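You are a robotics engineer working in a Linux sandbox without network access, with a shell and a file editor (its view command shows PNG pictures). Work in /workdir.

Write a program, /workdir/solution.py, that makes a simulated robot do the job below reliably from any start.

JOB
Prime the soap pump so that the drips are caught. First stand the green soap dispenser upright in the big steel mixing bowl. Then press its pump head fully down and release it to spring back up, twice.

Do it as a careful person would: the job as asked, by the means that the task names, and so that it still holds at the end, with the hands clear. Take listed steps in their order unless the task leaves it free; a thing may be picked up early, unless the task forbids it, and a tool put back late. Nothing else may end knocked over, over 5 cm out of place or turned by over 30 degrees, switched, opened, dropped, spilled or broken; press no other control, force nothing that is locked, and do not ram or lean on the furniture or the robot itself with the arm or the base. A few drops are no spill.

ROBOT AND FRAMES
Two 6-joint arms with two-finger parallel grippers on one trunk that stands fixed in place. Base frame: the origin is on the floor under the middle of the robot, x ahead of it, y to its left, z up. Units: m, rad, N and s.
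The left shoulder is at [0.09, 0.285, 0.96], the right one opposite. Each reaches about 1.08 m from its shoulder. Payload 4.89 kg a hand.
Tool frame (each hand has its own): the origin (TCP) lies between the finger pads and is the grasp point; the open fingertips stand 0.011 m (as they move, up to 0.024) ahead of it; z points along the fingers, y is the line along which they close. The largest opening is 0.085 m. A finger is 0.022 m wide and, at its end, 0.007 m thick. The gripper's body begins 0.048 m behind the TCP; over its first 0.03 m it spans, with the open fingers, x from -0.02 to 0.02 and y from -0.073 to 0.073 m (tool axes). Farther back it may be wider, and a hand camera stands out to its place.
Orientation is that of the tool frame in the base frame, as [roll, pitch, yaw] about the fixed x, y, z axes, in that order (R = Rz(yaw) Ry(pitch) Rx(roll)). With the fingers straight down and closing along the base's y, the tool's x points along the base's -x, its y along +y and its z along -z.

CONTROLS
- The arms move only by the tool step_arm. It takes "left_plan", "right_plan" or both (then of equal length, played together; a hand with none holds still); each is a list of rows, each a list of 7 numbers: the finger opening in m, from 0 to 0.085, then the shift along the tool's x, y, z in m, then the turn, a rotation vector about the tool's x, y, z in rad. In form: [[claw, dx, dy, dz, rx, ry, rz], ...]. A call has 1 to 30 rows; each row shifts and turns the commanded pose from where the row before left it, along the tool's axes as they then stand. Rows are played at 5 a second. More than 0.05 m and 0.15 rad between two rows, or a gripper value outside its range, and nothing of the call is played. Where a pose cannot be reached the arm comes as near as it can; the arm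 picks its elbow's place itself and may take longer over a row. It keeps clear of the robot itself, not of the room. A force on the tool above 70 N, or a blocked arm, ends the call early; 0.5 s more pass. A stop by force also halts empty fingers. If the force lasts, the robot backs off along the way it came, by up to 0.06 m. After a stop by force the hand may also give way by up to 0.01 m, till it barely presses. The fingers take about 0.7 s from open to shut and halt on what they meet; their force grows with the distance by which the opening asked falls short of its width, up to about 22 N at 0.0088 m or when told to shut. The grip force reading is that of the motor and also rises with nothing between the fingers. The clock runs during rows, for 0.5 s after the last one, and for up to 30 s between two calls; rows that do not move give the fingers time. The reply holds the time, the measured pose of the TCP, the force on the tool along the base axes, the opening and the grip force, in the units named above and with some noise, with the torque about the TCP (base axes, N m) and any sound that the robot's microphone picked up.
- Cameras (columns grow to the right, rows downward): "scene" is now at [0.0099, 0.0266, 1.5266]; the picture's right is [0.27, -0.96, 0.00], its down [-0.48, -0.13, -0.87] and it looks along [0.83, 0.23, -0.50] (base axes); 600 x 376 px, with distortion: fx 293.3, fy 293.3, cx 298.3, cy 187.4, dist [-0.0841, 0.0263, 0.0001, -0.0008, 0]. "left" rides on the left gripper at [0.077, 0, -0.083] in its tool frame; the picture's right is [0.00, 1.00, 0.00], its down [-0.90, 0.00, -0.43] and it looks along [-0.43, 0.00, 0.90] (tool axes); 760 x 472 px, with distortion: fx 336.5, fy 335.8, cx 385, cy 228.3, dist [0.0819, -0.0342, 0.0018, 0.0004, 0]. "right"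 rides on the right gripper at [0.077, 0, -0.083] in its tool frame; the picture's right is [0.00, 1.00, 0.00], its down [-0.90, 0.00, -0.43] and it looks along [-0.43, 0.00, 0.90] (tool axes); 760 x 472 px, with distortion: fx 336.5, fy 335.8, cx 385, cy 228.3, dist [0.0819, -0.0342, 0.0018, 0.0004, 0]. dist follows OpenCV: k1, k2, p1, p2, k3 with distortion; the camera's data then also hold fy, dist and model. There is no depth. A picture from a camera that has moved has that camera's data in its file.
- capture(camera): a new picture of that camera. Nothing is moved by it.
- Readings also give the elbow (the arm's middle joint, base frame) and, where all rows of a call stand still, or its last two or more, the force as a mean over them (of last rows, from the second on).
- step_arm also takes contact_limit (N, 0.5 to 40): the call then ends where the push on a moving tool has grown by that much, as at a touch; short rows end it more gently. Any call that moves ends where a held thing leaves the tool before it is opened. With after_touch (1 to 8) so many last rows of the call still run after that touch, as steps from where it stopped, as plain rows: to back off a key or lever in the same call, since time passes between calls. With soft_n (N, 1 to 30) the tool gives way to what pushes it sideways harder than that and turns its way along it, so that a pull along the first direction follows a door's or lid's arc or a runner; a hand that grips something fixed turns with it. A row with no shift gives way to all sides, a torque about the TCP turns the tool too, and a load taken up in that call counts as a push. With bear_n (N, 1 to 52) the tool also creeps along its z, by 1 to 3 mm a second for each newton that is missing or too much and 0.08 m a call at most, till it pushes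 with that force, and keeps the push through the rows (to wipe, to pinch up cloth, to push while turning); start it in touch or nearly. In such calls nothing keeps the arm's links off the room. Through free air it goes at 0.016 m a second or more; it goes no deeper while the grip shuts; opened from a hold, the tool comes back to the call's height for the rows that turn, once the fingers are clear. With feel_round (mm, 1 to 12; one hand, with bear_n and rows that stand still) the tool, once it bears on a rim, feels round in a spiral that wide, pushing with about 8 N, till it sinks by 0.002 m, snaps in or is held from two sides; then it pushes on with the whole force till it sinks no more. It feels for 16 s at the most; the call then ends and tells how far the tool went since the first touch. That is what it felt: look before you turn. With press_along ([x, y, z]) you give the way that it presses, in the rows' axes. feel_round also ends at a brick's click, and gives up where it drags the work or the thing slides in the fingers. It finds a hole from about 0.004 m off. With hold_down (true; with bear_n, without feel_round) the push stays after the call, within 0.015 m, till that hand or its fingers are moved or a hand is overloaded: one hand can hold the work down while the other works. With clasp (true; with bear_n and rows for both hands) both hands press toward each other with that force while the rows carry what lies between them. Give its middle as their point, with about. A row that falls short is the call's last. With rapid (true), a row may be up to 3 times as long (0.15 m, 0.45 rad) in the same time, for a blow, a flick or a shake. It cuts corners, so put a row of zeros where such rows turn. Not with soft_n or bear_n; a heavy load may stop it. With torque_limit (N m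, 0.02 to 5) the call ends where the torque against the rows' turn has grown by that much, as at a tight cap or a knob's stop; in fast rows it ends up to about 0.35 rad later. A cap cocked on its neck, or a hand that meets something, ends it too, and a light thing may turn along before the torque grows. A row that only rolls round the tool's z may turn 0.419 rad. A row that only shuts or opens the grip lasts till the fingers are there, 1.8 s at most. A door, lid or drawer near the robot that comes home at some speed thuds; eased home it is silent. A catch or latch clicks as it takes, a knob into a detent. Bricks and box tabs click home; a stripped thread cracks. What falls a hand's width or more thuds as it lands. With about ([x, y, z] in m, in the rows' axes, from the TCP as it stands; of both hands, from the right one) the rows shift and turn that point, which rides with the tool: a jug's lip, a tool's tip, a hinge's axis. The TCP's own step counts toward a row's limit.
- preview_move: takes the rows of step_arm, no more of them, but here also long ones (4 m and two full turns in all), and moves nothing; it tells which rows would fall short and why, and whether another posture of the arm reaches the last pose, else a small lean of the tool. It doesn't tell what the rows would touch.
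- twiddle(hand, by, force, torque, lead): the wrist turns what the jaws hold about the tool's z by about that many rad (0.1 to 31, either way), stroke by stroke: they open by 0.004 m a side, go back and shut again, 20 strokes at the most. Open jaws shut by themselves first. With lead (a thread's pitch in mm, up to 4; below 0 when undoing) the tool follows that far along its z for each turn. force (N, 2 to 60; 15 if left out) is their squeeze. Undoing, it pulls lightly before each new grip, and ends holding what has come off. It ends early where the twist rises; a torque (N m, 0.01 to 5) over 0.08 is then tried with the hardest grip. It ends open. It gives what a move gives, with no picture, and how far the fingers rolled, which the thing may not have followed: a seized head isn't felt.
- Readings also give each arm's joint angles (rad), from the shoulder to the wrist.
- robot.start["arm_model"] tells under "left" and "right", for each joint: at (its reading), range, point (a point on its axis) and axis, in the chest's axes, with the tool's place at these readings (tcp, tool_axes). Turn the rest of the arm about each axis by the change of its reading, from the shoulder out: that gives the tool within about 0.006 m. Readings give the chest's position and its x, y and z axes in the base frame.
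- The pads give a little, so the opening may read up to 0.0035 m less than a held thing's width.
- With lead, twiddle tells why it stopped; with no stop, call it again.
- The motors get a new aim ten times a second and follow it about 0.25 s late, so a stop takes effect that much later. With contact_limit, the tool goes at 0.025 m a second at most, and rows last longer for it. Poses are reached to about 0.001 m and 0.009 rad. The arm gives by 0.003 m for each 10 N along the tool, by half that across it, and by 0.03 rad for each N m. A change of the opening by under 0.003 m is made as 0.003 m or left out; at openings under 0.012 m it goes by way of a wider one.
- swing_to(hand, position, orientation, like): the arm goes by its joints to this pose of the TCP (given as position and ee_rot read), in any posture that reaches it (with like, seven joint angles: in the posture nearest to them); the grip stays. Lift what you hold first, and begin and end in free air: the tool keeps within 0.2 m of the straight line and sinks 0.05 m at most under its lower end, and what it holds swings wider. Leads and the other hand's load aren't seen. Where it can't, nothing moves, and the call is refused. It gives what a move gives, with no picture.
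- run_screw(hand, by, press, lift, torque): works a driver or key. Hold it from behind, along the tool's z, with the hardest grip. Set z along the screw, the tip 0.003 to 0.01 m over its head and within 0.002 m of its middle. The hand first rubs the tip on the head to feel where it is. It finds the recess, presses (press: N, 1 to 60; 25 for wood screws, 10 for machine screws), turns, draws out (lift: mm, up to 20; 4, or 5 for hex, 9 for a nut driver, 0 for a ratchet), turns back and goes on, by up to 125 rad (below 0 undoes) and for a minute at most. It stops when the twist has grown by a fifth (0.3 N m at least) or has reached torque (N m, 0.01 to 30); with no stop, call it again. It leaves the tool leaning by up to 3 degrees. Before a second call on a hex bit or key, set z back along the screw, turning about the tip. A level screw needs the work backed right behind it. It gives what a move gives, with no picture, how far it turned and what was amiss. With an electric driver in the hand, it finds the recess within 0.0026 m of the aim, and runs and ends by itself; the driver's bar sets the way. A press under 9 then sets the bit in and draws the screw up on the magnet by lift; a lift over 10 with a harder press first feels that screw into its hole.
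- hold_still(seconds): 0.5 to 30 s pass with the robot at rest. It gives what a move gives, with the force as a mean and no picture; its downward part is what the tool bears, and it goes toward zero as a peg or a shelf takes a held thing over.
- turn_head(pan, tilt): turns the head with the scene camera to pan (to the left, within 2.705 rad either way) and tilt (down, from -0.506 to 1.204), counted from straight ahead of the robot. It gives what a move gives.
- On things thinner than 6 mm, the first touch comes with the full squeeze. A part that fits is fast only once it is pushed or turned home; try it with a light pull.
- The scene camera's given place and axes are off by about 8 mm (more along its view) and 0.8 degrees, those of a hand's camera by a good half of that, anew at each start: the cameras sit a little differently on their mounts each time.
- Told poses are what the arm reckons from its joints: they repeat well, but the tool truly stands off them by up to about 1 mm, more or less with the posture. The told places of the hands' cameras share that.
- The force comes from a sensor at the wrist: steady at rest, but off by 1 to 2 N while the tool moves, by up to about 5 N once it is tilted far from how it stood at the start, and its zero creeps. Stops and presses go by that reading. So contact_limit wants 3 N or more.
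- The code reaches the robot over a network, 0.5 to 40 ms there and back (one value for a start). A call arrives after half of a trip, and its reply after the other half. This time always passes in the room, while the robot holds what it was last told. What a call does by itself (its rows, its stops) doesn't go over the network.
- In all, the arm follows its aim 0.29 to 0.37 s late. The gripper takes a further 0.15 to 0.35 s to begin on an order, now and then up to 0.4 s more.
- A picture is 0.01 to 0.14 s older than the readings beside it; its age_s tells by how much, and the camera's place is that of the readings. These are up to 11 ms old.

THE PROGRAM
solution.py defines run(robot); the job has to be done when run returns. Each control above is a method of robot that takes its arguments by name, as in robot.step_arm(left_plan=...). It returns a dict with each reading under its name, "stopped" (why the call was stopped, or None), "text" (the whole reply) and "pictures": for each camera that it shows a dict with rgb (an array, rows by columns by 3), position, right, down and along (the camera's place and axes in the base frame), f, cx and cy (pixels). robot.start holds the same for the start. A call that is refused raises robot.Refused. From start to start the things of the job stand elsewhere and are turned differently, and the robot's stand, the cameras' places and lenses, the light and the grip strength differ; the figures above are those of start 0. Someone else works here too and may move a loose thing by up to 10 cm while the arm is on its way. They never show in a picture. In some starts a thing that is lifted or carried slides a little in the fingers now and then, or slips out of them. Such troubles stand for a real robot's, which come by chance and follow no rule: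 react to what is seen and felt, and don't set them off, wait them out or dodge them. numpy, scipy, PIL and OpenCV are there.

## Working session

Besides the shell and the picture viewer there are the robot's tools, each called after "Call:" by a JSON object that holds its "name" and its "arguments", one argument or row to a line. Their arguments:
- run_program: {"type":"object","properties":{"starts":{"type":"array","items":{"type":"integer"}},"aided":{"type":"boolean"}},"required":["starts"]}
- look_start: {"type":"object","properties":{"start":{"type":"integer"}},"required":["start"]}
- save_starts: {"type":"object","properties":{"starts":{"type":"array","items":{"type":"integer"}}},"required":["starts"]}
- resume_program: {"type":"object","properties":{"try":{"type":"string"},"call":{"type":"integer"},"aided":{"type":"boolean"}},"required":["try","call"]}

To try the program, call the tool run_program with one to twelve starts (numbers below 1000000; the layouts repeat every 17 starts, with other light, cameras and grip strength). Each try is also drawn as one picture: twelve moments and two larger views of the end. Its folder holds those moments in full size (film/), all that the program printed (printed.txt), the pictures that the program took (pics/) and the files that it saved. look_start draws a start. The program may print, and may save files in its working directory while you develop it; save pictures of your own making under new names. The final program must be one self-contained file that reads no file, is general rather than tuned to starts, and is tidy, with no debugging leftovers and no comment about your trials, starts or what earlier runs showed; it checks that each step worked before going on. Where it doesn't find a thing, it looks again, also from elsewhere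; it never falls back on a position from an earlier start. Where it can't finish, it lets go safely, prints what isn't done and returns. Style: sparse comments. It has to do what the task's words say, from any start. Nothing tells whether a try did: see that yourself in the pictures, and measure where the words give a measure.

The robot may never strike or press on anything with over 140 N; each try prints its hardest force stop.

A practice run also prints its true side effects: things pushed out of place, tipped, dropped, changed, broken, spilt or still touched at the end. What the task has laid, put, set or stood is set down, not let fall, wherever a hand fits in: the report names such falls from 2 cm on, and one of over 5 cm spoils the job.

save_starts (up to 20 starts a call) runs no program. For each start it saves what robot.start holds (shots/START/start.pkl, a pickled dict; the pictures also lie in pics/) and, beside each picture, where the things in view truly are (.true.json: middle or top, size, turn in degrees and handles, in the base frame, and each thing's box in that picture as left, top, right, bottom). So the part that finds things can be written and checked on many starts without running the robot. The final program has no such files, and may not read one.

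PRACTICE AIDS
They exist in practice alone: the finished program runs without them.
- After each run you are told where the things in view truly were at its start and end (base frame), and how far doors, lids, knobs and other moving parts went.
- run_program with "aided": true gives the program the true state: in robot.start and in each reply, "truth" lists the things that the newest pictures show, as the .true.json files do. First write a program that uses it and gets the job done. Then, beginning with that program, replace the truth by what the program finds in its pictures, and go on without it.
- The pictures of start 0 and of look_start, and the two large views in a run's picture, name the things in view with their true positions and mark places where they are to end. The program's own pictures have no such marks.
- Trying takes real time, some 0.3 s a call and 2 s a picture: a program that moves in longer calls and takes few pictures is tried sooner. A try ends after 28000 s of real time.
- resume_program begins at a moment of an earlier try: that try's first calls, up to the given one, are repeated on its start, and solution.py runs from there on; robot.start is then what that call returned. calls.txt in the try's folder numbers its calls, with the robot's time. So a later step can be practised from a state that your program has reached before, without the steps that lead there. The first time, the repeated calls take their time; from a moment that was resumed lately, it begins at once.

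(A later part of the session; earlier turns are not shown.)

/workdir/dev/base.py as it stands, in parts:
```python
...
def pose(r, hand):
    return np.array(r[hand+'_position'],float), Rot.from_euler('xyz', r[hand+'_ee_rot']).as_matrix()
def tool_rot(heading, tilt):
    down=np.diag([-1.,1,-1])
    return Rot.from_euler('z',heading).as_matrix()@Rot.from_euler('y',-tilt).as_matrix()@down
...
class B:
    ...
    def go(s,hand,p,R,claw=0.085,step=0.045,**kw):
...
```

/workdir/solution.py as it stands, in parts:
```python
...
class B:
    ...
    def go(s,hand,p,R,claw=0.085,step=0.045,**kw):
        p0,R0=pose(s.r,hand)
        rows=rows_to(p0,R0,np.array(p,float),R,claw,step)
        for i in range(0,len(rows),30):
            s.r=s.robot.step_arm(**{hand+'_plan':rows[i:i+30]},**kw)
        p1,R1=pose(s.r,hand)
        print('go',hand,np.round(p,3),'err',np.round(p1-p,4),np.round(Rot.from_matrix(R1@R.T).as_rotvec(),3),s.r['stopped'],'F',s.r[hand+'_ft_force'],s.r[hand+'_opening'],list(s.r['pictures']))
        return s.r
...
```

```bash
cd /workdir; ls runs/002_start16 runs/002_start16/pics; cat runs/002_start16/printed.txt | head -9 | cut -c1-300; cat runs/002_start16/calls.txt | cut -c1-200; cat > dev/mont.py <<'E'
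import sys
from PIL import Image
out=sys.argv[1]; cols=int(sys.argv[2]); sc=float(sys.argv[3]); fs=sys.argv[4:]
ims=[Image.open(f).convert('RGB') for f in fs]
w=int(max(i.width for i in ims)*sc); h=int(max(i.height for i in ims)*sc)
M=Image.new('RGB',(w*cols,h*((len(ims)+cols-1)//cols)))
for k,i in enumerate(ims): M.paste(i.resize((int(i.width*sc),int(i.height*sc)),Image.LANCZOS),((k%cols)*w,(k//cols)*h))
M.save(out)
E
python3 dev/mont.py m.png 2 1 $(ls runs/002_start16/pics/*right.png | tail -6)
```

```text
runs/002_start16:
calls.txt
film
film.png
pics
printed.txt
solution.py

runs/002_start16/pics:
000_left.json
000_left.png
000_right.json
000_right.png
000_scene.json
000_scene.png
002_right.json
002_right.png
004_right.json
004_right.png
007_right.json
007_right.png
009_right.json
009_right.png
012_right.json
012_right.png
014_right.json
014_right.png
[{'name': 'soap dispenser', 'centre': [0.754, -0.197, 0.818], 'size': [0.078, 0.05, 0.137], 'yaw': -97.0, 'tilt': 0, 'foot_top_z': [0.75, 0.887]}, {'name': 'mixing bowl', 'top': [0.761, 0.255, 0.754], 'size': [0.075, 0.075], 'yaw': 10.0}, {'name': 'soap dispenser pump', 'centre': [0.755, -0.187, 0.9
go right [ 0.646 -0.23   1.025] err [-0.0006  0.0005  0.0001] [-0.002  0.002 -0.   ] None F [-1.4, 0.2, -1.0] 0.0851 []
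go right [ 0.7   -0.214  0.943] err [ 0.0006  0.0003 -0.0007] [ 0.006 -0.001  0.   ] None F [-1.2, 0.1, -0.5] 0.0851 []
go right [ 0.704 -0.17   0.943] err [0.0003 0.0002 0.0005] [-0.005 -0.002  0.002] None F [-0.9, -1.1, -1.1] 0.0851 []
go right [ 0.734 -0.25   0.943] err [-0.0005 -0.0008  0.0003] [ 0.003 -0.004  0.001] None F [-0.3, 0.7, -0.9] 0.0851 []
go right [ 0.731 -0.204  0.978] err [ 0.0009  0.0002 -0.0008] [ 0.004  0.006 -0.005] None F [-0.5, -0.2, -0.4] 0.0851 []
go right [ 0.788 -0.187  0.975] err [-0.0004  0.0006  0.0005] [-0.005 -0.007  0.004] None F [0.1, -0.5, 0.2] 0.0851 []
taken
dict_keys(['stopped', 'text', 'taken', 'truth', 'pictures'])
1 1.9 s step_arm
2 1.9 s capture
3 3.2 s step_arm
4 3.2 s capture
5 5.2 s step_arm
6 5.2 s capture
7 8.7 s step_arm
8 8.7 s capture
9 11.0 s step_arm
10 11.0 s capture
11 12.5 s step_arm
12 12.5 s capture
13 12.5 s preview_move
```

View /workdir/m.png

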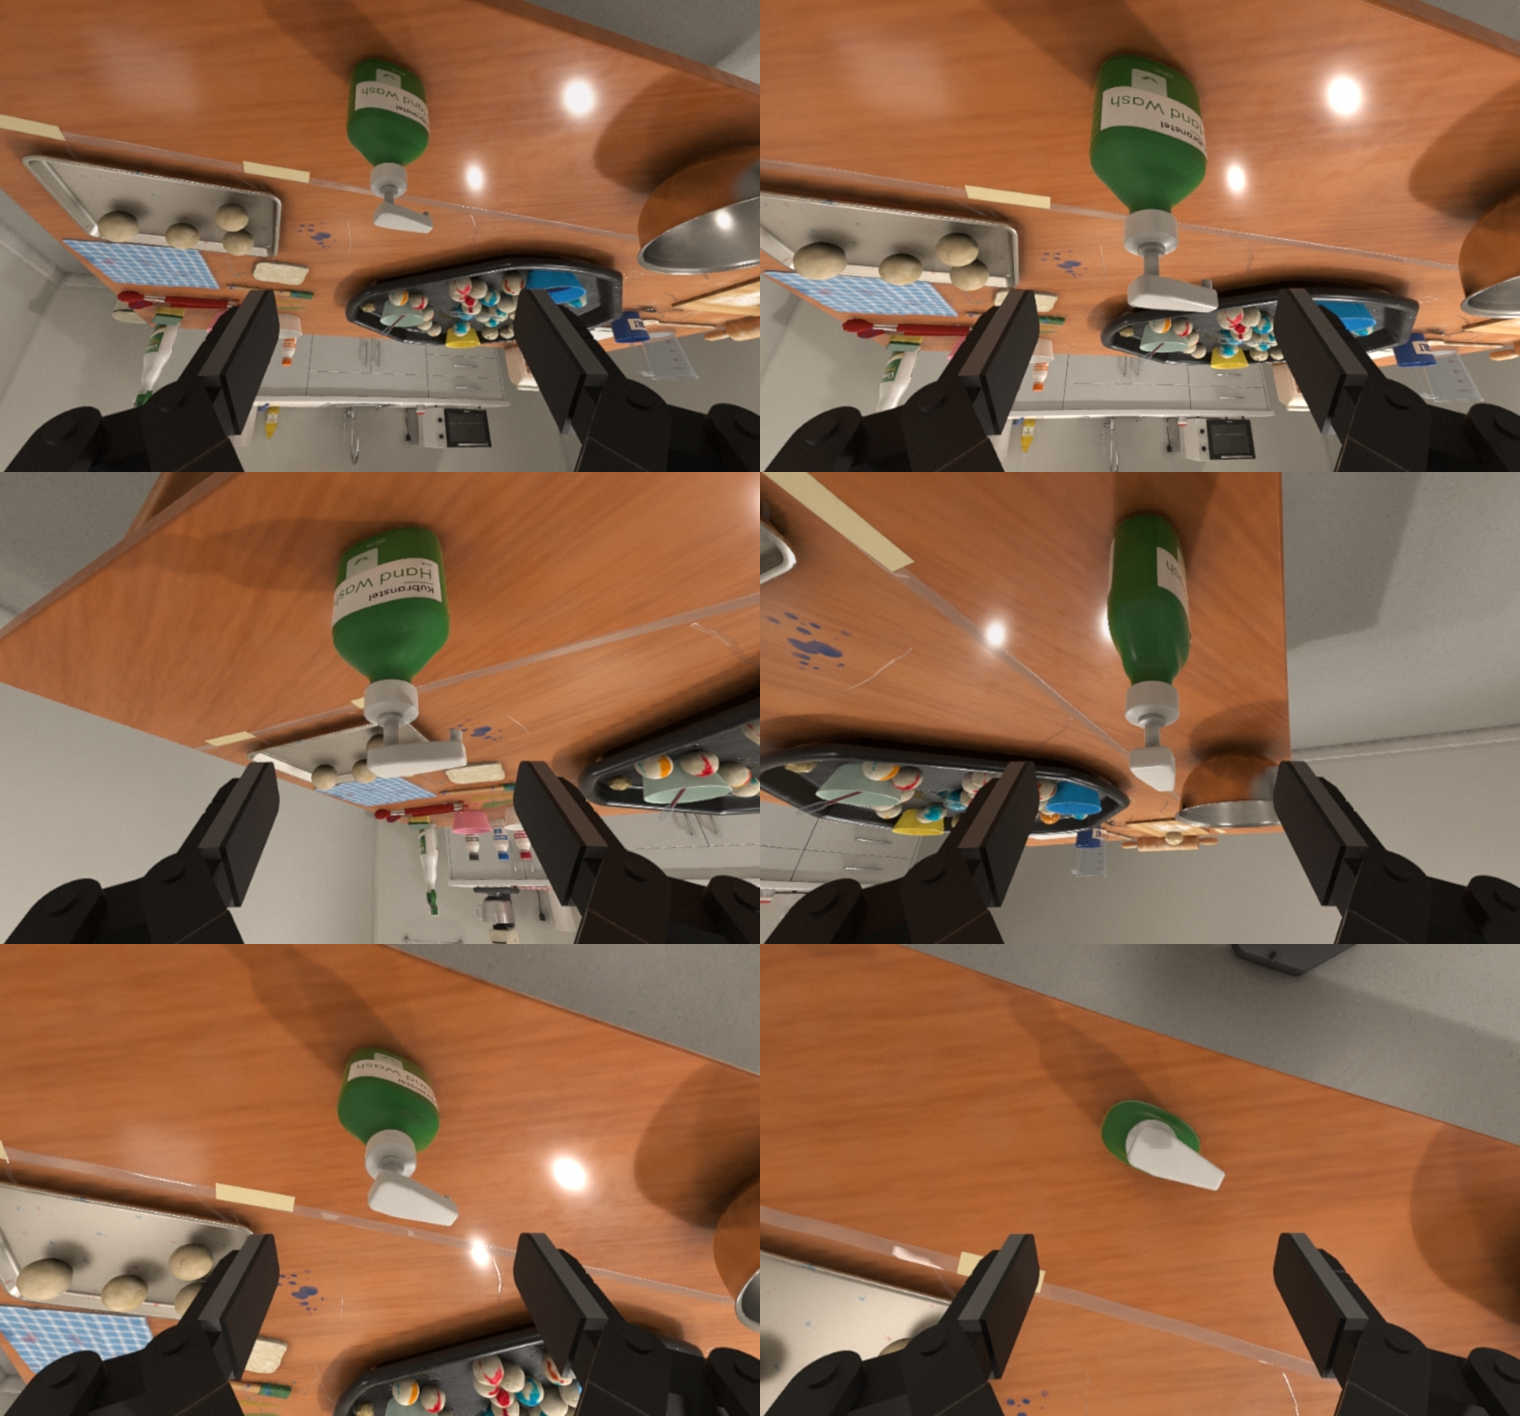

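```bash
cd /workdir; cat > dev/util.py <<'E'
import json,numpy as np,cv2
from PIL import Image
def load(path):
    c=json.load(open(path.replace('.png','.json')))
    for k in ('position','right','down','along','dist'): c[k]=np.array(c[k],float)
    c['rgb']=np.array(Image.open(path).convert('RGB'))
    return c
def project(c,P):
    P=np.asarray(P,float)-c['position']
    z=P@c['along']; x=P@c['right']/z; y=P@c['down']/z
    k1,k2,p1,p2,k3=c['dist']; r2=x*x+y*y; g=1+r2*(k1+r2*(k2+r2*k3))
    return np.stack([c['f']*(x*g+2*p1*x*y+p2*(r2+2*x*x))+c['cx'],c['fy']*(y*g+p1*(r2+2*y*y)+2*p2*x*y)+c['cy']],-1)
E
cat > dev/meas.py <<'E'
import sys; sys.path.insert(0,'dev')
from util import *
o=np.array([0.754,-0.197,0.75]); a=np.radians(-97+180)
ex=np.array([np.cos(a),np.sin(a),0]); ey=np.array([-ex[1],ex[0],0]); ez=np.array([0,0,1.])
out=[]
for f,e in (('007',ex),('004',ex),('009',ey)):
    c=load(f'runs/002_start16/pics/{f}_right.png')
    u,v=np.meshgrid(np.arange(-50,50,0.2)/1000,np.arange(180,-10,-0.2)/1000)
    uv=project(c,o+u[...,None]*e+v[...,None]*ez).astype(np.float32)
    im=cv2.remap(c['rgb'],uv[...,0],uv[...,1],cv2.INTER_CUBIC)
    for z in range(0,180,10):
        cv2.line(im,(0,(180-z)*5),(499,(180-z)*5),(0,0,255),1); cv2.putText(im,str(z),(0,(180-z)*5),0,0.4,(255,255,255))
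    for x in range(-40,50,10): cv2.line(im,((x+50)*5,0),((x+50)*5,949),(0,0,255) if x else (255,0,0),1)
    out.append(im)
Image.fromarray(np.hstack(out)).save('m.png')
E
python3 dev/meas.py
```

```text
(no output)
```

View /workdir/m.png

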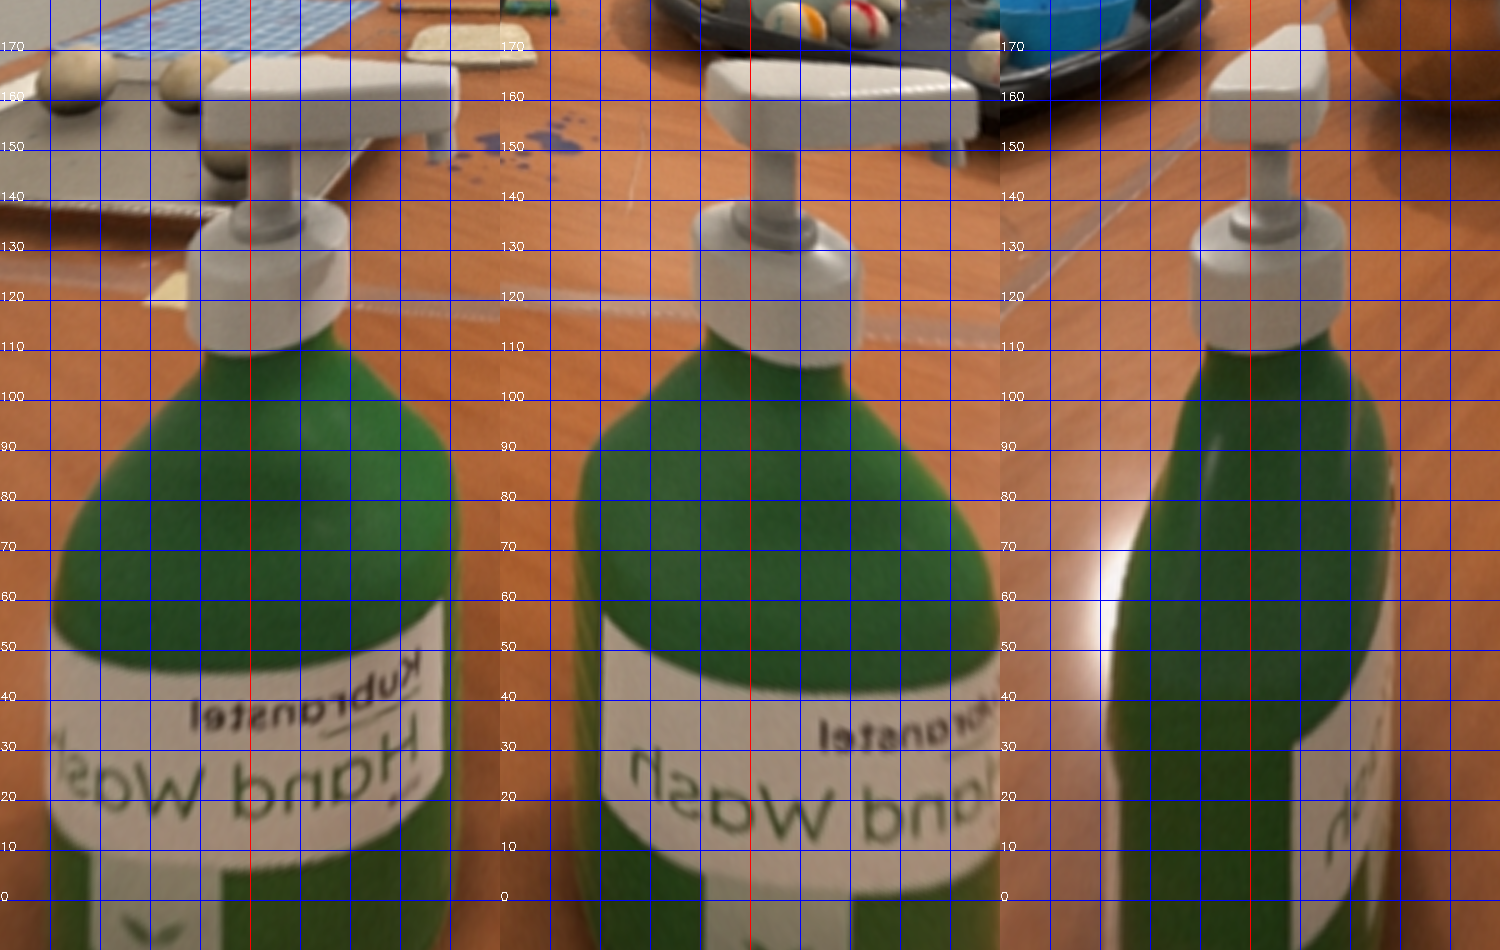

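```bash
cd /workdir; cat > dev/kin.py <<'E'
def joints(hand,p,R):
    m=np.array([1.,1. if hand=='right' else -1.,1.])
    z,x=R[:,2]*m,R[:,0]*m
    w=p*m-0.242*z-np.array([0.06,-0.42,0.96])
    a=np.arctan2(w[1],w[0])-np.arcsin(min(1,0.134/np.hypot(w[0],w[1])))
    n=np.array([-np.sin(a),np.cos(a),0])
    d=np.cross(z,n); s=np.linalg.norm(d); d/=s
    w1=w-0.1*d-0.134*n
    return np.linalg.norm(w1), s, np.arctan2(np.cross(-d,x)@z,-d@x)
def reach(hand,p,R,lim=0.805):
    L,s,roll=joints(hand,p,R)
    return L<lim and s>0.5 and abs(roll)<2.8
def head_points():
    P=[]
    for x in np.linspace(-0.012,0.040,14):
        w=np.interp(x,[-0.012,0.005,0.04],[0.012,0.012,0.0055])
        for y in (-w,0,w):
            for z in (0.152,0.1585,0.165): P.append([x,y,z])
    P.append([0.035,0,0.145])
    return np.array(P)
HEAD=head_points()
def box_gap(P,lo,hi):
    d=np.maximum(np.array(lo)-P,P-np.array(hi))
    return (np.linalg.norm(np.maximum(d,0),axis=1)+np.minimum(d.max(1),0)).min()
GRIP_Z=0.1255; AHEAD=0.008
def clearance(yaw,R):
    P=Rot.from_euler('z',yaw).apply(HEAD)-[0,0,GRIP_Z]
    P=P@R+[0,0,AHEAD]; P[:,1]=abs(P[:,1])
    return min(box_gap(P,[-0.011,0.015,-0.018],[0.011,0.06,0.024]),box_gap(P,[-0.02,0.015,-0.06],[0.02,0.073,-0.018]),box_gap(P,[-0.02,-1,-0.1],[0.02,0.073,-0.048]))
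E
cat dev/base.py dev/kin.py > dev/t.py; cat >> dev/t.py <<'E'
d=pickle.load(open('shots/0/start.pkl','rb'))
for h in ('left','right'): print(joints(h,*pose(d,h)),d[h+'_joint angles'])
for t in (0,10,20,30,35,45):
    print(t,[int(1000*clearance(np.radians(a),tool_rot(0,np.radians(t)))) for a in range(0,181,10)])
E
python3 dev/t.py
```

```text
(np.float64(0.5729816835069025), np.float64(0.999999832554886), np.float64(-0.21745027661235347)) [-0.218, 0.065, 0.0, 1.588, 1.653, 1.571, -0.218]
(np.float64(0.6153496780183619), np.float64(0.9999999206570925), np.float64(0.21051164582730686)) [0.209, 0.044, 0.0, 1.438, 1.482, 1.571, 0.209]
0 [2, 1, 0, -3, -6, -8, -12, -13, -13, -13, -13, -13, -12, -8, -6, -3, 0, 1, 2]
10 [2, 1, 0, -1, -4, -6, -8, -10, -13, -14, -14, -14, -14, -11, -8, -5, -1, 1, 2]
20 [3, 1, 0, -1, -2, -3, -4, -6, -10, -13, -15, -16, -16, -16, -11, -7, -3, 1, 2]
30 [2, 1, 0, -1, -1, -1, -2, -3, -5, -7, -11, -16, -17, -18, -14, -9, -3, 1, 1]
35 [2, 1, 0, -1, -1, -1, -1, -3, -4, -5, -8, -12, -16, -15, -14, -9, -3, 0, 0]
45 [2, 1, 0, 0, 2, 1, 1, 0, -1, -3, -5, -9, -14, -14, -14, -9, -3, 0, 0]
```

```bash
cd /workdir; python3 - <<'E'
s=open('dev/kin.py').read()
i=s.index('def head_points'); j=s.index('HEAD=')
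s=s[:i]+'''def head_points():
    out=[(-0.012,0),(-0.012,0.006),(-0.0095,0.0105),(-0.004,0.012)]+[(x,np.interp(x,[0.003,0.04],[0.0115,0.0055])) for x in np.linspace(0.003,0.04,9)]
    return np.array([[x,s*y,z] for x,y in out for s in (-1,1) for z in (0.152,0.1585,0.165)]+[[0.035,0,0.145]])
'''+s[j:]
s=s.replace('-0.018]','-0.015]')
open('dev/kin.py','w').write(s)
E
cat dev/base.py dev/kin.py > dev/t.py; cat >> dev/t.py <<'E'
for t in (0,10,20,30,35,45,60,75):
    print(t,[int(round(1000*clearance(np.radians(a),tool_rot(0,np.radians(t))))) for a in range(0,181,10)])
C={(t,a):clearance(np.radians(a),tool_rot(0,np.radians(t))) for t in range(-80,41,5) for a in range(0,360,10)}
RR={(t,h):tool_rot(np.radians(h),np.radians(t)) for t in range(-80,41,5) for h in range(0,360,10)}
for ts in ((0,10,20,30,40),(0,10,20,30,40,-10,-20,-30,-45,-60,-75)):
  for x in (0.86,0.9,0.94,0.98,1.02,1.06,1.1):
    p=np.array([x,-0.26,0.8755]); out=[]
    ok=[(t,h) for t in ts for h in range(0,360,10) if all(reach('right',p-AHEAD*RR[t,h][:,2]+[0,0,dz],RR[t,h]) for dz in (0,0.04))]
    for yaw in range(0,360,20):
        out.append(int(round(1000*max([C[t,(yaw-h)%360] for t,h in ok],default=-0.099))))
    print(x,out)
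E
python3 dev/t.py
```

```text
0 [3, 2, 0, -3, -5, -9, -11, -16, -16, -15, -17, -16, -11, -9, -5, -3, 0, 2, 3]
10 [3, 2, 1, -1, -3, -7, -8, -12, -15, -17, -15, -17, -15, -13, -8, -5, -1, 2, 3]
20 [3, 2, 1, 0, -2, -4, -6, -8, -9, -13, -18, -16, -19, -16, -12, -8, -3, 2, 3]
30 [3, 2, 2, 1, -1, -1, -3, -4, -8, -9, -12, -17, -17, -19, -15, -10, -4, 2, 2]
35 [3, 2, 2, 1, 1, -1, -1, -3, -5, -7, -11, -15, -17, -16, -15, -10, -4, 1, 1]
45 [3, 3, 2, 2, 3, 2, 2, 0, -1, -3, -5, -10, -14, -12, -15, -10, -4, 0, 0]
60 [5, 4, 5, 5, 6, 7, 6, 5, 3, 2, -1, -6, -9, -12, -11, -10, -4, 1, 2]
75 [9, 9, 9, 10, 11, 11, 10, 9, 9, 8, 5, 1, -1, -4, -7, -3, -4, 3, 6]
0.86 [3, 3, 3, 3, 3, 3, 3, 3, 3, 3, 3, 3, 3, 3, 3, 3, 3, 3]
0.9 [3, 3, 3, 3, 3, 3, 3, 3, 3, 3, 3, 3, 3, 3, 3, 3, 3, 3]
0.94 [3, 3, 3, 3, 3, 2, 3, 3, 3, 3, 3, 3, 3, 3, 2, 3, 3, 3]
0.98 [3, 3, 3, 3, 3, 2, 2, 3, 3, 3, 3, 3, 3, 2, 2, 3, 3, 3]
1.02 [3, 3, 3, 3, 2, 1, -1, 2, 2, 3, 3, 2, 2, -1, 1, 2, 3, 3]
1.06 [3, 3, 3, 2, 1, 1, -1, -4, 0, 2, 2, 0, 0, -3, -1, 1, 2, 3]
1.1 [-99, -99, -99, -99, -99, -99, -99, -99, -99, -99, -99, -99, -99, -99, -99, -99, -99, -99]
0.86 [11, 10, 9, 7, 7, 7, 7, 7, 7, 5, 5, 7, 9, 10, 11, 9, 9, 9]
0.9 [11, 10, 9, 9, 10, 11, 9, 8, 6, 3, 3, 6, 9, 10, 11, 9, 9, 9]
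0.94 [11, 10, 9, 9, 10, 11, 9, 8, 5, 3, 3, 5, 9, 10, 11, 9, 9, 9]
0.98 [11, 10, 9, 9, 10, 11, 9, 8, 3, 3, 3, 3, 6, 7, 7, 5, 8, 9]
1.02 [11, 10, 9, 9, 10, 11, 9, 8, 2, 3, 3, 3, 5, 7, 7, 5, 8, 9]
1.06 [11, 10, 9, 9, 10, 11, 9, 8, 1, 2, 2, 3, 3, 5, 7, 5, 8, 9]
1.1 [6, 5, 5, 5, 7, 6, 3, -1, -9, -10, 1, 2, -4, -11, -6, 2, 5, 7]
```

```bash
cd /workdir; cat dev/base.py dev/kin.py > solution.py; cat >> solution.py <<'E'
UP=np.array([0,0,1.])
def truth(b):
    r=b.robot.capture(camera='scene')
    T={t['name']:t for t in r['truth']}
    return T
def state(b,tag):
    T=truth(b)
    if 'soap dispenser' not in T: print(tag,'not seen'); return T
    d=T['soap dispenser']; print('  ',tag,d['centre'],d['yaw'],d['tilt'],T.get('soap dispenser pump',{}).get('now'),T.get('mixing bowl',{}).get('top'))
    return T
def tcp(foot,R): return foot+UP*GRIP_Z-AHEAD*R[:,2]
def radial(hand,p): return np.arctan2(p[1]-(0.42 if hand=='left' else -0.42),p[0]-0.06)
def wrap(a): return (a+np.pi)%(2*np.pi)-np.pi
def plan(hand,foot,yaw,dest,lift):
    best=None
    for t in np.radians([0,10,20,30,40]):
        hs=[h for h in np.radians(np.arange(-150,151,10)) if all(reach(hand,tcp(dest,tool_rot(h,t))+UP*z,tool_rot(h,t)) for z in (0,lift))]
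        if not hs: continue
        h2=min(hs,key=lambda h:abs(wrap(h-radial(hand,dest))))
        for h in yaw+np.radians([0,10,-10,20,-20,30,-30,180,170,190]):
            R=tool_rot(h,t)
            if not all(reach(hand,tcp(foot,R)+UP*z,R) for z in (0,0.05)): continue
            c=clearance(yaw,R)
            sc=-c*1000+abs(t-0.35)+0.3*abs(wrap(h-radial(hand,foot)))
            if c>0.0005 and (best is None or sc<best[0]): best=(sc,t,wrap(h),h2)
    return best
def turn_go(b,hand,p,h0,h1,t,claw):
    p0,_=pose(b.r,hand); n=int(np.ceil(abs(h1-h0)/2.0)) or 1
    for i in range(1,n+1): b.go(hand,p0+(p-p0)*i/n,tool_rot(h0+(h1-h0)*i/n,t),claw,step=0.03)
def transfer(b,hand,dest,lift):
    T=state(b,'before'); d=T['soap dispenser']; foot=np.array([*d['centre'][:2],0.75]); yaw=np.radians(d['yaw']+180)
    _,t,h,h2=plan(hand,foot,yaw,dest,lift)
    print('plan',hand,np.degrees([t,h,h2]))
    R=tool_rot(h,t)
    b.go(hand,tcp(foot,R)-0.10*R[:,2],R)
    T=state(b,'pre'); d=T['soap dispenser']; foot=np.array([*d['centre'][:2],0.75]); yaw=np.radians(d['yaw']+180)
    _,t,h,h2=plan(hand,foot,yaw,dest,lift)
    R=tool_rot(h,t)
    b.go(hand,tcp(foot,R)-0.08*R[:,2],R)
    b.go(hand,tcp(foot,R),R,step=0.02)
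    b.robot.capture(camera=hand)
    b.go(hand,tcp(foot,R),R,0.0)
    print('grip',b.r[hand+'_grip_force']); state(b,'gripped')
    b.go(hand,tcp(foot,R)+UP*0.03,R,0.0,step=0.015); state(b,'lifted')
    b.robot.capture(camera=hand)
    R2=tool_rot(h2,t)
    if lift>0.1:
        b.go(hand,tcp(foot,R)+UP*lift,R,0.0,step=0.03); state(b,'high')
    turn_go(b,hand,tcp(dest,R2)+UP*lift,h,h2,t,0.0); T=state(b,'over')
    b.robot.capture(camera=hand)
    if lift>0.1: dest=np.array(T['mixing bowl']['top'])
    b.go(hand,tcp(dest,R2)+UP*0.025,R2,0.0,step=0.02); state(b,'low')
    b.go(hand,tcp(dest,R2)-UP*0.01,R2,0.0,step=0.004,contact_limit=4); state(b,'down')
    p,R2=pose(b.r,hand)
    b.go(hand,p,R2,0.085); state(b,'open')
    b.go(hand,p-0.1*R2[:,2],R2,0.085); state(b,'away')
    b.robot.capture(camera=hand)
def run(robot):
    b=B(robot)
    b.go('left',[0.5,0.5,1.15],tool_rot(0,0.3)); b.go('right',[0.5,-0.5,1.15],tool_rot(0,0.3))
    robot.turn_head(pan=0,tilt=0.7)
    T=state(b,'start'); d=T['soap dispenser']; foot=np.array([*d['centre'][:2],0.75]); yaw=np.radians(d['yaw']+180)
    bowl=np.array(T['mixing bowl']['top'])
    ps={h:plan(h,foot,yaw,bowl,0.13) for h in ('left','right')}
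    if ps['left']: hand='left'
    elif ps['right']: hand='right'
    else:
        transfer(b,'right',np.array([0.83,min(-0.02,bowl[1]-0.25),0.75]),0.03); hand='left'
        b.go('right',[0.5,-0.5,1.15],tool_rot(0,0.3))
    transfer(b,hand,bowl,0.13)
    if hand=='right': b.go('right',[0.5,-0.5,1.15],tool_rot(0,0.3))
    T=state(b,'press'); top=np.array(T['soap dispenser pump']['handles'][0])
    h=radial('left',top)
    t=next(t for t in np.radians([0,5,10,15,20,30]) if reach('left',top+UP*0.05,tool_rot(h,t)))
    R=tool_rot(h,t); p=top-0.024*R[:,2]+0.011*R[:,0]*(-1 if t>0 else 0)
    b.go('left',p+UP*0.04,R,0.0)
    b.go('left',p+UP*0.008,R,0.0)
    b.robot.capture(camera='left')
    for z in np.arange(0.004,-0.03,-0.002):
        r=b.go('left',p+UP*z,R,0.0); state(b,'z%.3f'%z)
        if r['left_ft_force'][2]>42: break
    b.robot.capture(camera='left')
    b.go('left',p+UP*0.04,R,0.0,step=0.01); state(b,'end')
E
```

```text
(no output)
```

Call:
{"name": "run_program", "arguments": {
  "starts": [16],
  "aided": true
}}

```text
start 16: the program crashed; ended at 21 s after 20 calls; force stops 0; side effects: soap is still touched; picture: runs/003_start16/film.png
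truly, at the start (base frame, m): soap dispenser middle [0.754, -0.197, 0.818], turned -97.0 degrees; mixing bowl top [0.761, 0.255, 0.754], turned 10.0 degrees; soap dispenser pump middle [0.755, -0.187, 0.908], slid to -0.0 (shut 0.0, open 0.013); steel mixing bowl middle [0.761, 0.255, 0.802], turned 10.0 degrees
truly, at the end (base frame, m): soap dispenser middle [0.762, 0.255, 0.952], turned -10.0 degrees; mixing bowl top [0.761, 0.255, 0.754], turned 10.0 degrees; soap dispenser pump middle [0.752, 0.257, 1.042], slid to -0.0 (shut 0.0, open 0.013); steel mixing bowl middle [0.761, 0.255, 0.802], turned 10.0 degrees; plastic bowl middle [1.115, 0.296, 0.78], turned -90.0 degrees
truly, parts that move: soap dispenser pump slides from 0 (shut) to 13 (open) mm: -0 at the start, -0 to -0 on the way, -0 at the end
go left [0.5  0.5  1.15] err [ 0.0001  0.0006 -0.0004] [-0.006  0.001 -0.003] None F [-0.4, 0.1, 0.5] 0.0851 []
go right [ 0.5  -0.5   1.15] err [-0.0002  0.      0.    ] [-0.001 -0.001  0.001] None F [-0.4, 0.3, -0.5] 0.0851 []
   start [0.754, -0.197, 0.818] -97.0 0 -0.0 [0.761, 0.255, 0.754]
   before [0.754, -0.197, 0.818] -97.0 0 -0.0 [0.761, 0.255, 0.754]
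plan left [ 20. -97. -10.]
go left [ 0.759 -0.16   0.977] err [ 0.0008  0.0003 -0.0034] [ 0.004 -0.002 -0.001] None F [-0.6, 1.6, -0.5] 0.0851 []
   pre [0.754, -0.197, 0.818] -97.0 0 -0.0 [0.761, 0.255, 0.754]
go left [ 0.758 -0.167  0.958] err [-0.0006  0.0007  0.    ] [ 0.005 -0.002  0.001] None F [-0.1, 1.5, -0.3] 0.0851 []
go left [ 0.754 -0.194  0.883] err [ 0.0004 -0.0001  0.0009] [-0.004 -0.001 -0.001] None F [0.0, 1.3, 0.3] 0.0851 []
go left [ 0.754 -0.194  0.883] err [ 0.0001 -0.0003  0.0007] [-0.003  0.002 -0.   ] None F [-0.4, 1.6, 0.7] 0.0308 []
grip 24.6
   gripped [0.754, -0.197, 0.819] -97.0 0 -0.0 None
go left [ 0.754 -0.194  0.913] err [ 0.0002  0.0004 -0.0007] [ 0.006  0.005 -0.001] None F [-0.2, 1.5, -3.0] 0.0308 []
   lifted [0.754, -0.196, 0.847] -97.0 1 -0.0 None
go left [ 0.754 -0.194  1.013] err [-0.0009  0.0002 -0.0003] [-0.002 -0.001  0.002] None F [-0.4, 1.6, -3.2] 0.0308 []
   high [0.754, -0.197, 0.948] -97.0 0 -0.0 None
go left [0.758 0.255 1.017] err [0.0001 0.     0.0003] [ 0.    -0.002  0.002] None F [-0.4, -0.1, -2.5] 0.0308 []
   over [0.762, 0.255, 0.952] -10.0 0 -0.0 None
Traceback (most recent call last):
  File "solution.py", line 121, in run
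    transfer(b,hand,bowl,0.13)
    ~~~~~~~~^^^^^^^^^^^^^^^^^^
  File "solution.py", line 102, in transfer
    if lift>0.1: dest=np.array(T['mixing bowl']['top'])
                               ~^^^^^^^^^^^^^^^
KeyError: 'mixing bowl'
```

```bash
cd /workdir; python3 - <<'E'
s=open('solution.py').read()
s=s.replace("""    T={t['name']:t for t in r['truth']}
    return T""","""    T={t['name']:t for t in r['truth']}
    if 'soap dispenser' not in T: print('   (dispenser not seen)')
    MEM.update(T)
    return dict(MEM)""").replace("UP=np.array([0,0,1.])","UP=np.array([0,0,1.]); MEM={}")
s=s.replace("""    b.robot.capture(camera=hand)
    if lift>0.1: dest""","""    T.update({t['name']:t for t in b.robot.capture(camera=hand)['truth']})
    if lift>0.1: dest""")
open('solution.py','w').write(s)
E
```

```text
(no output)
```

Call:
{"name": "run_program", "arguments": {
  "starts": [16],
  "aided": true
}}

```text
start 16: the program ran to its end; ended at 43 s after 64 calls; force stops 0; side effects: soap pump was pressed out of turn; picture: runs/004_start16/film.png
truly, at the start (base frame, m): soap dispenser middle [0.754, -0.197, 0.818], turned -97.0 degrees; mixing bowl top [0.761, 0.255, 0.754], turned 10.0 degrees; soap dispenser pump middle [0.755, -0.187, 0.908], slid to -0.0 (shut 0.0, open 0.013); steel mixing bowl middle [0.761, 0.255, 0.802], turned 10.0 degrees
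truly, at the end (base frame, m): soap dispenser middle [0.763, 0.253, 0.822], turned -11.0 degrees; soap dispenser pump middle [0.753, 0.255, 0.912], slid to -0.0 (shut 0.0, open 0.013); steel mixing bowl middle [0.761, 0.255, 0.802], turned 10.0 degrees; plastic bowl middle [1.115, 0.296, 0.78], turned -90.0 degrees; three-coloured dough ball middle [1.146, 0.223, 0.777], turned -90.0 degrees
truly, parts that move: soap dispenser pump slides from 0 (shut) to 13 (open) mm: -0 at the start, -0 to 13 on the way, -0 at the end
.253 0.945] err [ 0.0002 -0.0002  0.0004] [ 0.002 -0.     0.001] None F [-0.1, -0.2, 0.0] 0.0 []
   z0.002 [0.763, 0.253, 0.822] -11.0 0 -0.0 [0.761, 0.255, 0.754]
go left [0.763 0.253 0.943] err [-0.0002  0.0005 -0.0002] [ 0.002 -0.     0.001] None F [-0.3, 0.2, 0.4] 0.0 []
   z0.000 [0.763, 0.253, 0.822] -11.0 0 0.0001 [0.761, 0.255, 0.754]
go left [0.763 0.253 0.941] err [ 0.     -0.0003  0.0005] [-0.006 -0.001  0.001] None F [-0.7, 0.4, 1.7] 0.0 []
   z-0.002 [0.763, 0.253, 0.823] -11.0 0 0.0015 [0.761, 0.255, 0.754]
go left [0.763 0.253 0.939] err [0.0001 0.0008 0.0011] [ 0.002 -0.     0.002] None F [-0.3, -0.1, 3.3] 0.0 []
   z-0.004 [0.763, 0.253, 0.822] -11.0 0 0.003 [0.761, 0.255, 0.754]
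go left [0.763 0.253 0.937] err [0.0002 0.0001 0.0013] [ 0.003 -0.001  0.002] None F [-0.5, 0.9, 5.4] 0.0 []
   z-0.006 [0.763, 0.253, 0.823] -11.0 0 0.0046 [0.761, 0.255, 0.754]
go left [0.763 0.253 0.935] err [ 0.     -0.0002  0.0011] [-0.005  0.004 -0.007] None F [0.1, 1.2, 7.7] 0.0 []
   z-0.008 [0.763, 0.253, 0.823] -11.0 0 0.0068 [0.761, 0.255, 0.754]
go left [0.763 0.253 0.933] err [0.     0.0002 0.0009] [0.004 0.001 0.002] None F [0.1, 0.3, 9.5] 0.0 []
   z-0.010 [0.763, 0.253, 0.822] -11.0 0 0.0088 [0.761, 0.255, 0.754]
go left [0.763 0.253 0.931] err [-0.0002 -0.0001  0.0011] [-0.003 -0.005  0.003] None F [0.1, 1.5, 12.1] 0.0 []
   z-0.012 [0.762, 0.253, 0.822] -11.0 0 0.0106 [0.761, 0.255, 0.754]
go left [0.763 0.253 0.929] err [ 0.0003 -0.0003  0.0013] [-0.002  0.    -0.   ] None F [-1.6, 1.5, 13.7] 0.0 []
   z-0.014 [0.763, 0.253, 0.822] -11.0 0 0.0123 [0.761, 0.255, 0.754]
go left [0.763 0.253 0.927] err [0.0002 0.0001 0.0025] [-0.002 -0.002 -0.005] None F [-1.1, 0.8, 19.5] 0.0 []
   z-0.016 [0.763, 0.253, 0.822] -11.0 0 0.013 [0.761, 0.255, 0.754]
go left [0.763 0.253 0.925] err [0.0004 0.0001 0.0044] [ 0.006 -0.003  0.002] None F [-1.8, -0.1, 26.3] 0.0 []
   z-0.018 [0.763, 0.253, 0.822] -11.0 0 0.013 [0.761, 0.255, 0.754]
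go left [0.763 0.253 0.923] err [0.0003 0.     0.0062] [-0.    -0.007  0.001] None F [-1.7, 0.9, 37.9] 0.0 []
   z-0.020 [0.763, 0.253, 0.822] -11.0 0 0.013 [0.761, 0.255, 0.754]
go left [0.763 0.253 0.921] err [ 0.0007 -0.0001  0.0081] [ 0.    -0.005  0.001] None F [-3.5, 1.0, 53.0] 0.0 []
   z-0.022 [0.763, 0.253, 0.822] -11.0 0 0.013 [0.761, 0.255, 0.754]
go left [0.763 0.253 0.983] err [-0.0015 -0.0001 -0.0285] [0.001 0.019 0.001] None F [-0.4, 0.1, -0.9] 0.0 []
   end [0.763, 0.253, 0.822] -11.0 0 -0.0 [0.761, 0.255, 0.754]
```

```bash
cd /workdir; tail -n +14 runs/004_start16/printed.txt | sed 's/\[0.761, 0.255, 0.754\]//; s/ None//; s/\[\]//' | cut -c1-150
```

```text
   lifted [0.753, -0.197, 0.847] -98.0 1 -0.0 
go left [ 0.754 -0.194  1.013] err [-0.001  -0.0001 -0.001 ] [0.    0.001 0.001] F [0.0, 1.2, -2.9] 0.0308 
   high [0.753, -0.197, 0.947] -98.0 1 -0.0 
go left [0.758 0.255 1.017] err [0.0006 0.0005 0.002 ] [ 0.002  0.004 -0.002] F [-0.2, 0.3, -2.1] 0.0308 
   over [0.762, 0.255, 0.954] -11.0 1 -0.0 
go left [0.758 0.255 0.912] err [-0.     -0.0005 -0.0005] [ 0.001 -0.005  0.   ] F [-0.3, 0.5, -2.3] 0.0308 
   low [0.762, 0.254, 0.847] -11.0 1 -0.0 
go left [0.758 0.255 0.877] err [ 0.0008 -0.0007  0.0107] [-0.    -0.009 -0.001] stopped in row 9 (left hand): the force on the tool changed by as muc
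   down [0.763, 0.254, 0.823] -11.0 1 -0.0 
go left [0.759 0.255 0.888] err [-0.0001 -0.0001  0.0001] [0.002 0.009 0.001] F [-0.6, 0.7, 0.5] 0.0851 
   open [0.763, 0.253, 0.822] -11.0 0 -0.0 
go left [0.725 0.261 0.981] err [-0.0001  0.0009 -0.0007] [-0.001  0.002  0.   ] F [-0.8, 0.4, 0.4] 0.0851 
   away [0.763, 0.253, 0.822] -11.0 0 -0.0 
   press [0.763, 0.253, 0.822] -11.0 0 -0.0 
go left [0.763 0.253 0.983] err [ 0.0001 -0.0002  0.0001] [-0.004 -0.003 -0.   ] F [-0.2, -0.1, -0.3] 0.0 
go left [0.763 0.253 0.951] err [ 0.     -0.0003  0.0002] [ 0.002 -0.     0.001] F [-0.4, -0.1, -0.3] 0.0 
go left [0.763 0.253 0.947] err [ 0.     -0.0002 -0.0001] [ 0.002 -0.     0.001] F [0.2, 0.0, 0.1] 0.0 
   z0.004 [0.763, 0.253, 0.822] -11.0 0 -0.0 
go left [0.763 0.253 0.945] err [ 0.0002 -0.0002  0.0004] [ 0.002 -0.     0.001] F [-0.1, -0.2, 0.0] 0.0 
   z0.002 [0.763, 0.253, 0.822] -11.0 0 -0.0 
go left [0.763 0.253 0.943] err [-0.0002  0.0005 -0.0002] [ 0.002 -0.     0.001] F [-0.3, 0.2, 0.4] 0.0 
   z0.000 [0.763, 0.253, 0.822] -11.0 0 0.0001 
go left [0.763 0.253 0.941] err [ 0.     -0.0003  0.0005] [-0.006 -0.001  0.001] F [-0.7, 0.4, 1.7] 0.0 
   z-0.002 [0.763, 0.253, 0.823] -11.0 0 0.0015 
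go left [0.763 0.253 0.939] err [0.0001 0.0008 0.0011] [ 0.002 -0.     0.002] F [-0.3, -0.1, 3.3] 0.0 
   z-0.004 [0.763, 0.253, 0.822] -11.0 0 0.003 
go left [0.763 0.253 0.937] err [0.0002 0.0001 0.0013] [ 0.003 -0.001  0.002] F [-0.5, 0.9, 5.4] 0.0 
   z-0.006 [0.763, 0.253, 0.823] -11.0 0 0.0046 
go left [0.763 0.253 0.935] err [ 0.     -0.0002  0.0011] [-0.005  0.004 -0.007] F [0.1, 1.2, 7.7] 0.0 
   z-0.008 [0.763, 0.253, 0.823] -11.0 0 0.0068 
go left [0.763 0.253 0.933] err [0.     0.0002 0.0009] [0.004 0.001 0.002] F [0.1, 0.3, 9.5] 0.0 
   z-0.010 [0.763, 0.253, 0.822] -11.0 0 0.0088 
go left [0.763 0.253 0.931] err [-0.0002 -0.0001  0.0011] [-0.003 -0.005  0.003] F [0.1, 1.5, 12.1] 0.0 
   z-0.012 [0.762, 0.253, 0.822] -11.0 0 0.0106 
go left [0.763 0.253 0.929] err [ 0.0003 -0.0003  0.0013] [-0.002  0.    -0.   ] F [-1.6, 1.5, 13.7] 0.0 
   z-0.014 [0.763, 0.253, 0.822] -11.0 0 0.0123 
go left [0.763 0.253 0.927] err [0.0002 0.0001 0.0025] [-0.002 -0.002 -0.005] F [-1.1, 0.8, 19.5] 0.0 
   z-0.016 [0.763, 0.253, 0.822] -11.0 0 0.013 
go left [0.763 0.253 0.925] err [0.0004 0.0001 0.0044] [ 0.006 -0.003  0.002] F [-1.8, -0.1, 26.3] 0.0 
   z-0.018 [0.763, 0.253, 0.822] -11.0 0 0.013 
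go left [0.763 0.253 0.923] err [0.0003 0.     0.0062] [-0.    -0.007  0.001] F [-1.7, 0.9, 37.9] 0.0 
   z-0.020 [0.763, 0.253, 0.822] -11.0 0 0.013 
go left [0.763 0.253 0.921] err [ 0.0007 -0.0001  0.0081] [ 0.    -0.005  0.001] F [-3.5, 1.0, 53.0] 0.0 
   z-0.022 [0.763, 0.253, 0.822] -11.0 0 0.013 
go left [0.763 0.253 0.983] err [-0.0015 -0.0001 -0.0285] [0.001 0.019 0.001] F [-0.4, 0.1, -0.9] 0.0 
   end [0.763, 0.253, 0.822] -11.0 0 -0.0 
```

```bash
cd /workdir; python3 - <<'E'
s=open('solution.py').read()
i=s.index("    b.robot.capture(camera='left')\n    for z in")
s=s[:i]+'''    for k in range(2):
        b.go('left',p-UP*0.04,R,0.0,step=0.003,contact_limit=22); state(b,'pressed')
        b.r=robot.hold_still(seconds=0.5); print(b.r['left_position'],b.r['left_ft_force'])
        b.go('left',p+UP*0.02,R,0.0,step=0.01); 
        b.go('left',p+UP*0.008,R,0.0,step=0.01); state(b,'up')
    b.go('left',p+UP*0.1,R,0.0); state(b,'end')
'''
s=s.replace("print('go',hand,np.round(p,3),'err',np.round(p1-p,4),np.round(Rot.from_matrix(R1@R.T).as_rotvec(),3),s.r['stopped'],'F',s.r[hand+'_ft_force'],s.r[hand+'_opening'],list(s.r['pictures']))",
"print('go',hand[0],s.r['t'],np.round(p,3),'e%.0f'%(1000*np.linalg.norm(p1-p)),'F',s.r[hand+'_ft_force'][2],s.r[hand+'_opening'],s.r['stopped'] or '')")
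open('solution.py','w').write(s)
E
```

```text
(no output)
```

Call:
{"name": "run_program", "arguments": {
  "starts": [16],
  "aided": true
}}

```text
start 16: the program ran to its end; ended at 43 s after 46 calls; force stops 0; side effects: none; picture: runs/005_start16/film.png
truly, at the start (base frame, m): soap dispenser middle [0.754, -0.197, 0.818], turned -97.0 degrees; mixing bowl top [0.761, 0.255, 0.754], turned 10.0 degrees; soap dispenser pump middle [0.755, -0.187, 0.908], slid to -0.0 (shut 0.0, open 0.013); steel mixing bowl middle [0.761, 0.255, 0.802], turned 10.0 degrees
truly, at the end (base frame, m): soap dispenser middle [0.763, 0.256, 0.822], turned -10.0 degrees; soap dispenser pump middle [0.753, 0.257, 0.912], slid to -0.0 (shut 0.0, open 0.013); steel mixing bowl middle [0.761, 0.255, 0.802], turned 10.0 degrees; plastic bowl middle [1.115, 0.296, 0.78], turned -90.0 degrees
truly, parts that move: soap dispenser pump slides from 0 (shut) to 13 (open) mm: -0 at the start, -0 to 9.4 on the way, -0 at the end
 0.759 -0.16   0.977] e2 F -0.3 0.0851 
   pre [0.754, -0.197, 0.818] -97.0 0 -0.0 [0.761, 0.255, 0.754]
go l 10.5 [ 0.758 -0.167  0.958] e1 F 0.1 0.0851 
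go l 12.2 [ 0.754 -0.194  0.883] e1 F 0.1 0.0851 
go l 13.7 [ 0.754 -0.194  0.883] e1 F 0.0 0.0308 
grip 25.1
   gripped [0.754, -0.197, 0.819] -97.0 0 -0.0 [0.761, 0.255, 0.754]
go l 14.8 [ 0.754 -0.194  0.913] e1 F -2.7 0.0308 
   lifted [0.754, -0.197, 0.848] -97.0 1 -0.0 [0.761, 0.255, 0.754]
go l 16.3 [ 0.754 -0.194  1.013] e1 F -2.7 0.0308 
   high [0.753, -0.197, 0.948] -97.0 0 -0.0 [0.761, 0.255, 0.754]
go l 20.0 [0.758 0.255 1.017] e1 F -2.1 0.0308 
   over [0.762, 0.255, 0.953] -10.0 0 -0.0 [0.761, 0.255, 0.754]
go l 21.9 [0.758 0.255 0.912] e1 F -1.8 0.0308 
   low [0.761, 0.256, 0.847] -11.0 0 -0.0 [0.761, 0.255, 0.754]
go l 24.2 [0.758 0.255 0.877] e10 F -1.9 0.0308 stopped in row 9 (left hand): the force on the tool changed by as much as was asked; the commanded pose now lies on the row's line, as far along as the tool got
   down [0.762, 0.256, 0.823] -10.0 0 -0.0 [0.761, 0.255, 0.754]
go l 25.6 [0.759 0.256 0.887] e1 F 0.2 0.0851 
   open [0.762, 0.256, 0.822] -10.0 0 -0.0 [0.761, 0.255, 0.754]
go l 26.9 [0.725 0.261 0.981] e0 F 0.3 0.0851 
   away [0.762, 0.256, 0.822] -10.0 0 -0.0 [0.761, 0.255, 0.754]
   press [0.762, 0.256, 0.822] -10.0 0 -0.0 [0.761, 0.255, 0.754]
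go l 28.9 [0.762 0.256 0.983] e1 F -0.2 0.0 
go l 29.7 [0.762 0.256 0.951] e1 F -0.3 0.0 
go l 32.8 [0.762 0.256 0.903] e30 F 9.9 0.0 stopped in row 13 (left hand): the force on the tool changed by as much as was asked; the commanded pose now lies on the row's line, as far along as the tool got
   pressed [0.763, 0.255, 0.822] -10.0 0 0.0094 [0.761, 0.255, 0.754]
[0.7627, 0.2555, 0.9333] [-2.0, 0.1, 9.7]
go l 35.1 [0.762 0.256 0.963] e4 F -0.3 0.0 
go l 36.0 [0.762 0.256 0.951] e0 F 0.0 0.0 
   up [0.762, 0.256, 0.822] -10.0 0 -0.0 [0.761, 0.255, 0.754]
go l 39.0 [0.762 0.256 0.903] e31 F 10.3 0.0 stopped in row 13 (left hand): the force on the tool changed by as much as was asked; the commanded pose now lies on the row's line, as far along as the tool got
   pressed [0.763, 0.256, 0.822] -10.0 0 0.0094 [0.761, 0.255, 0.754]
[0.7621, 0.2555, 0.9339] [0.2, -0.1, 9.8]
go l 41.3 [0.762 0.256 0.963] e5 F -0.6 0.0 
go l 42.2 [0.762 0.256 0.951] e1 F -0.3 0.0 
   up [0.763, 0.256, 0.822] -10.0 0 -0.0 [0.761, 0.255, 0.754]
go l 43.5 [0.762 0.256 1.043] e1 F -0.6 0.0 
   end [0.763, 0.256, 0.822] -10.0 0 -0.0 [0.761, 0.255, 0.754]
```

```bash
cd /workdir; python3 - <<'E'
s=open('solution.py').read()
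s=s.replace("b.go('left',p-UP*0.04,R,0.0,step=0.003,contact_limit=22); state(b,'pressed')","b.go('left',p-UP*0.027,R,0.0,step=0.005); state(b,'pressed')")
s=s.replace("b.go('left',p+UP*0.02,R,0.0,step=0.01); ","b.go('left',p+UP*0.03,R,0.0,step=0.01); ")
open('solution.py','w').write(s)
E
```

```text
(no output)
```

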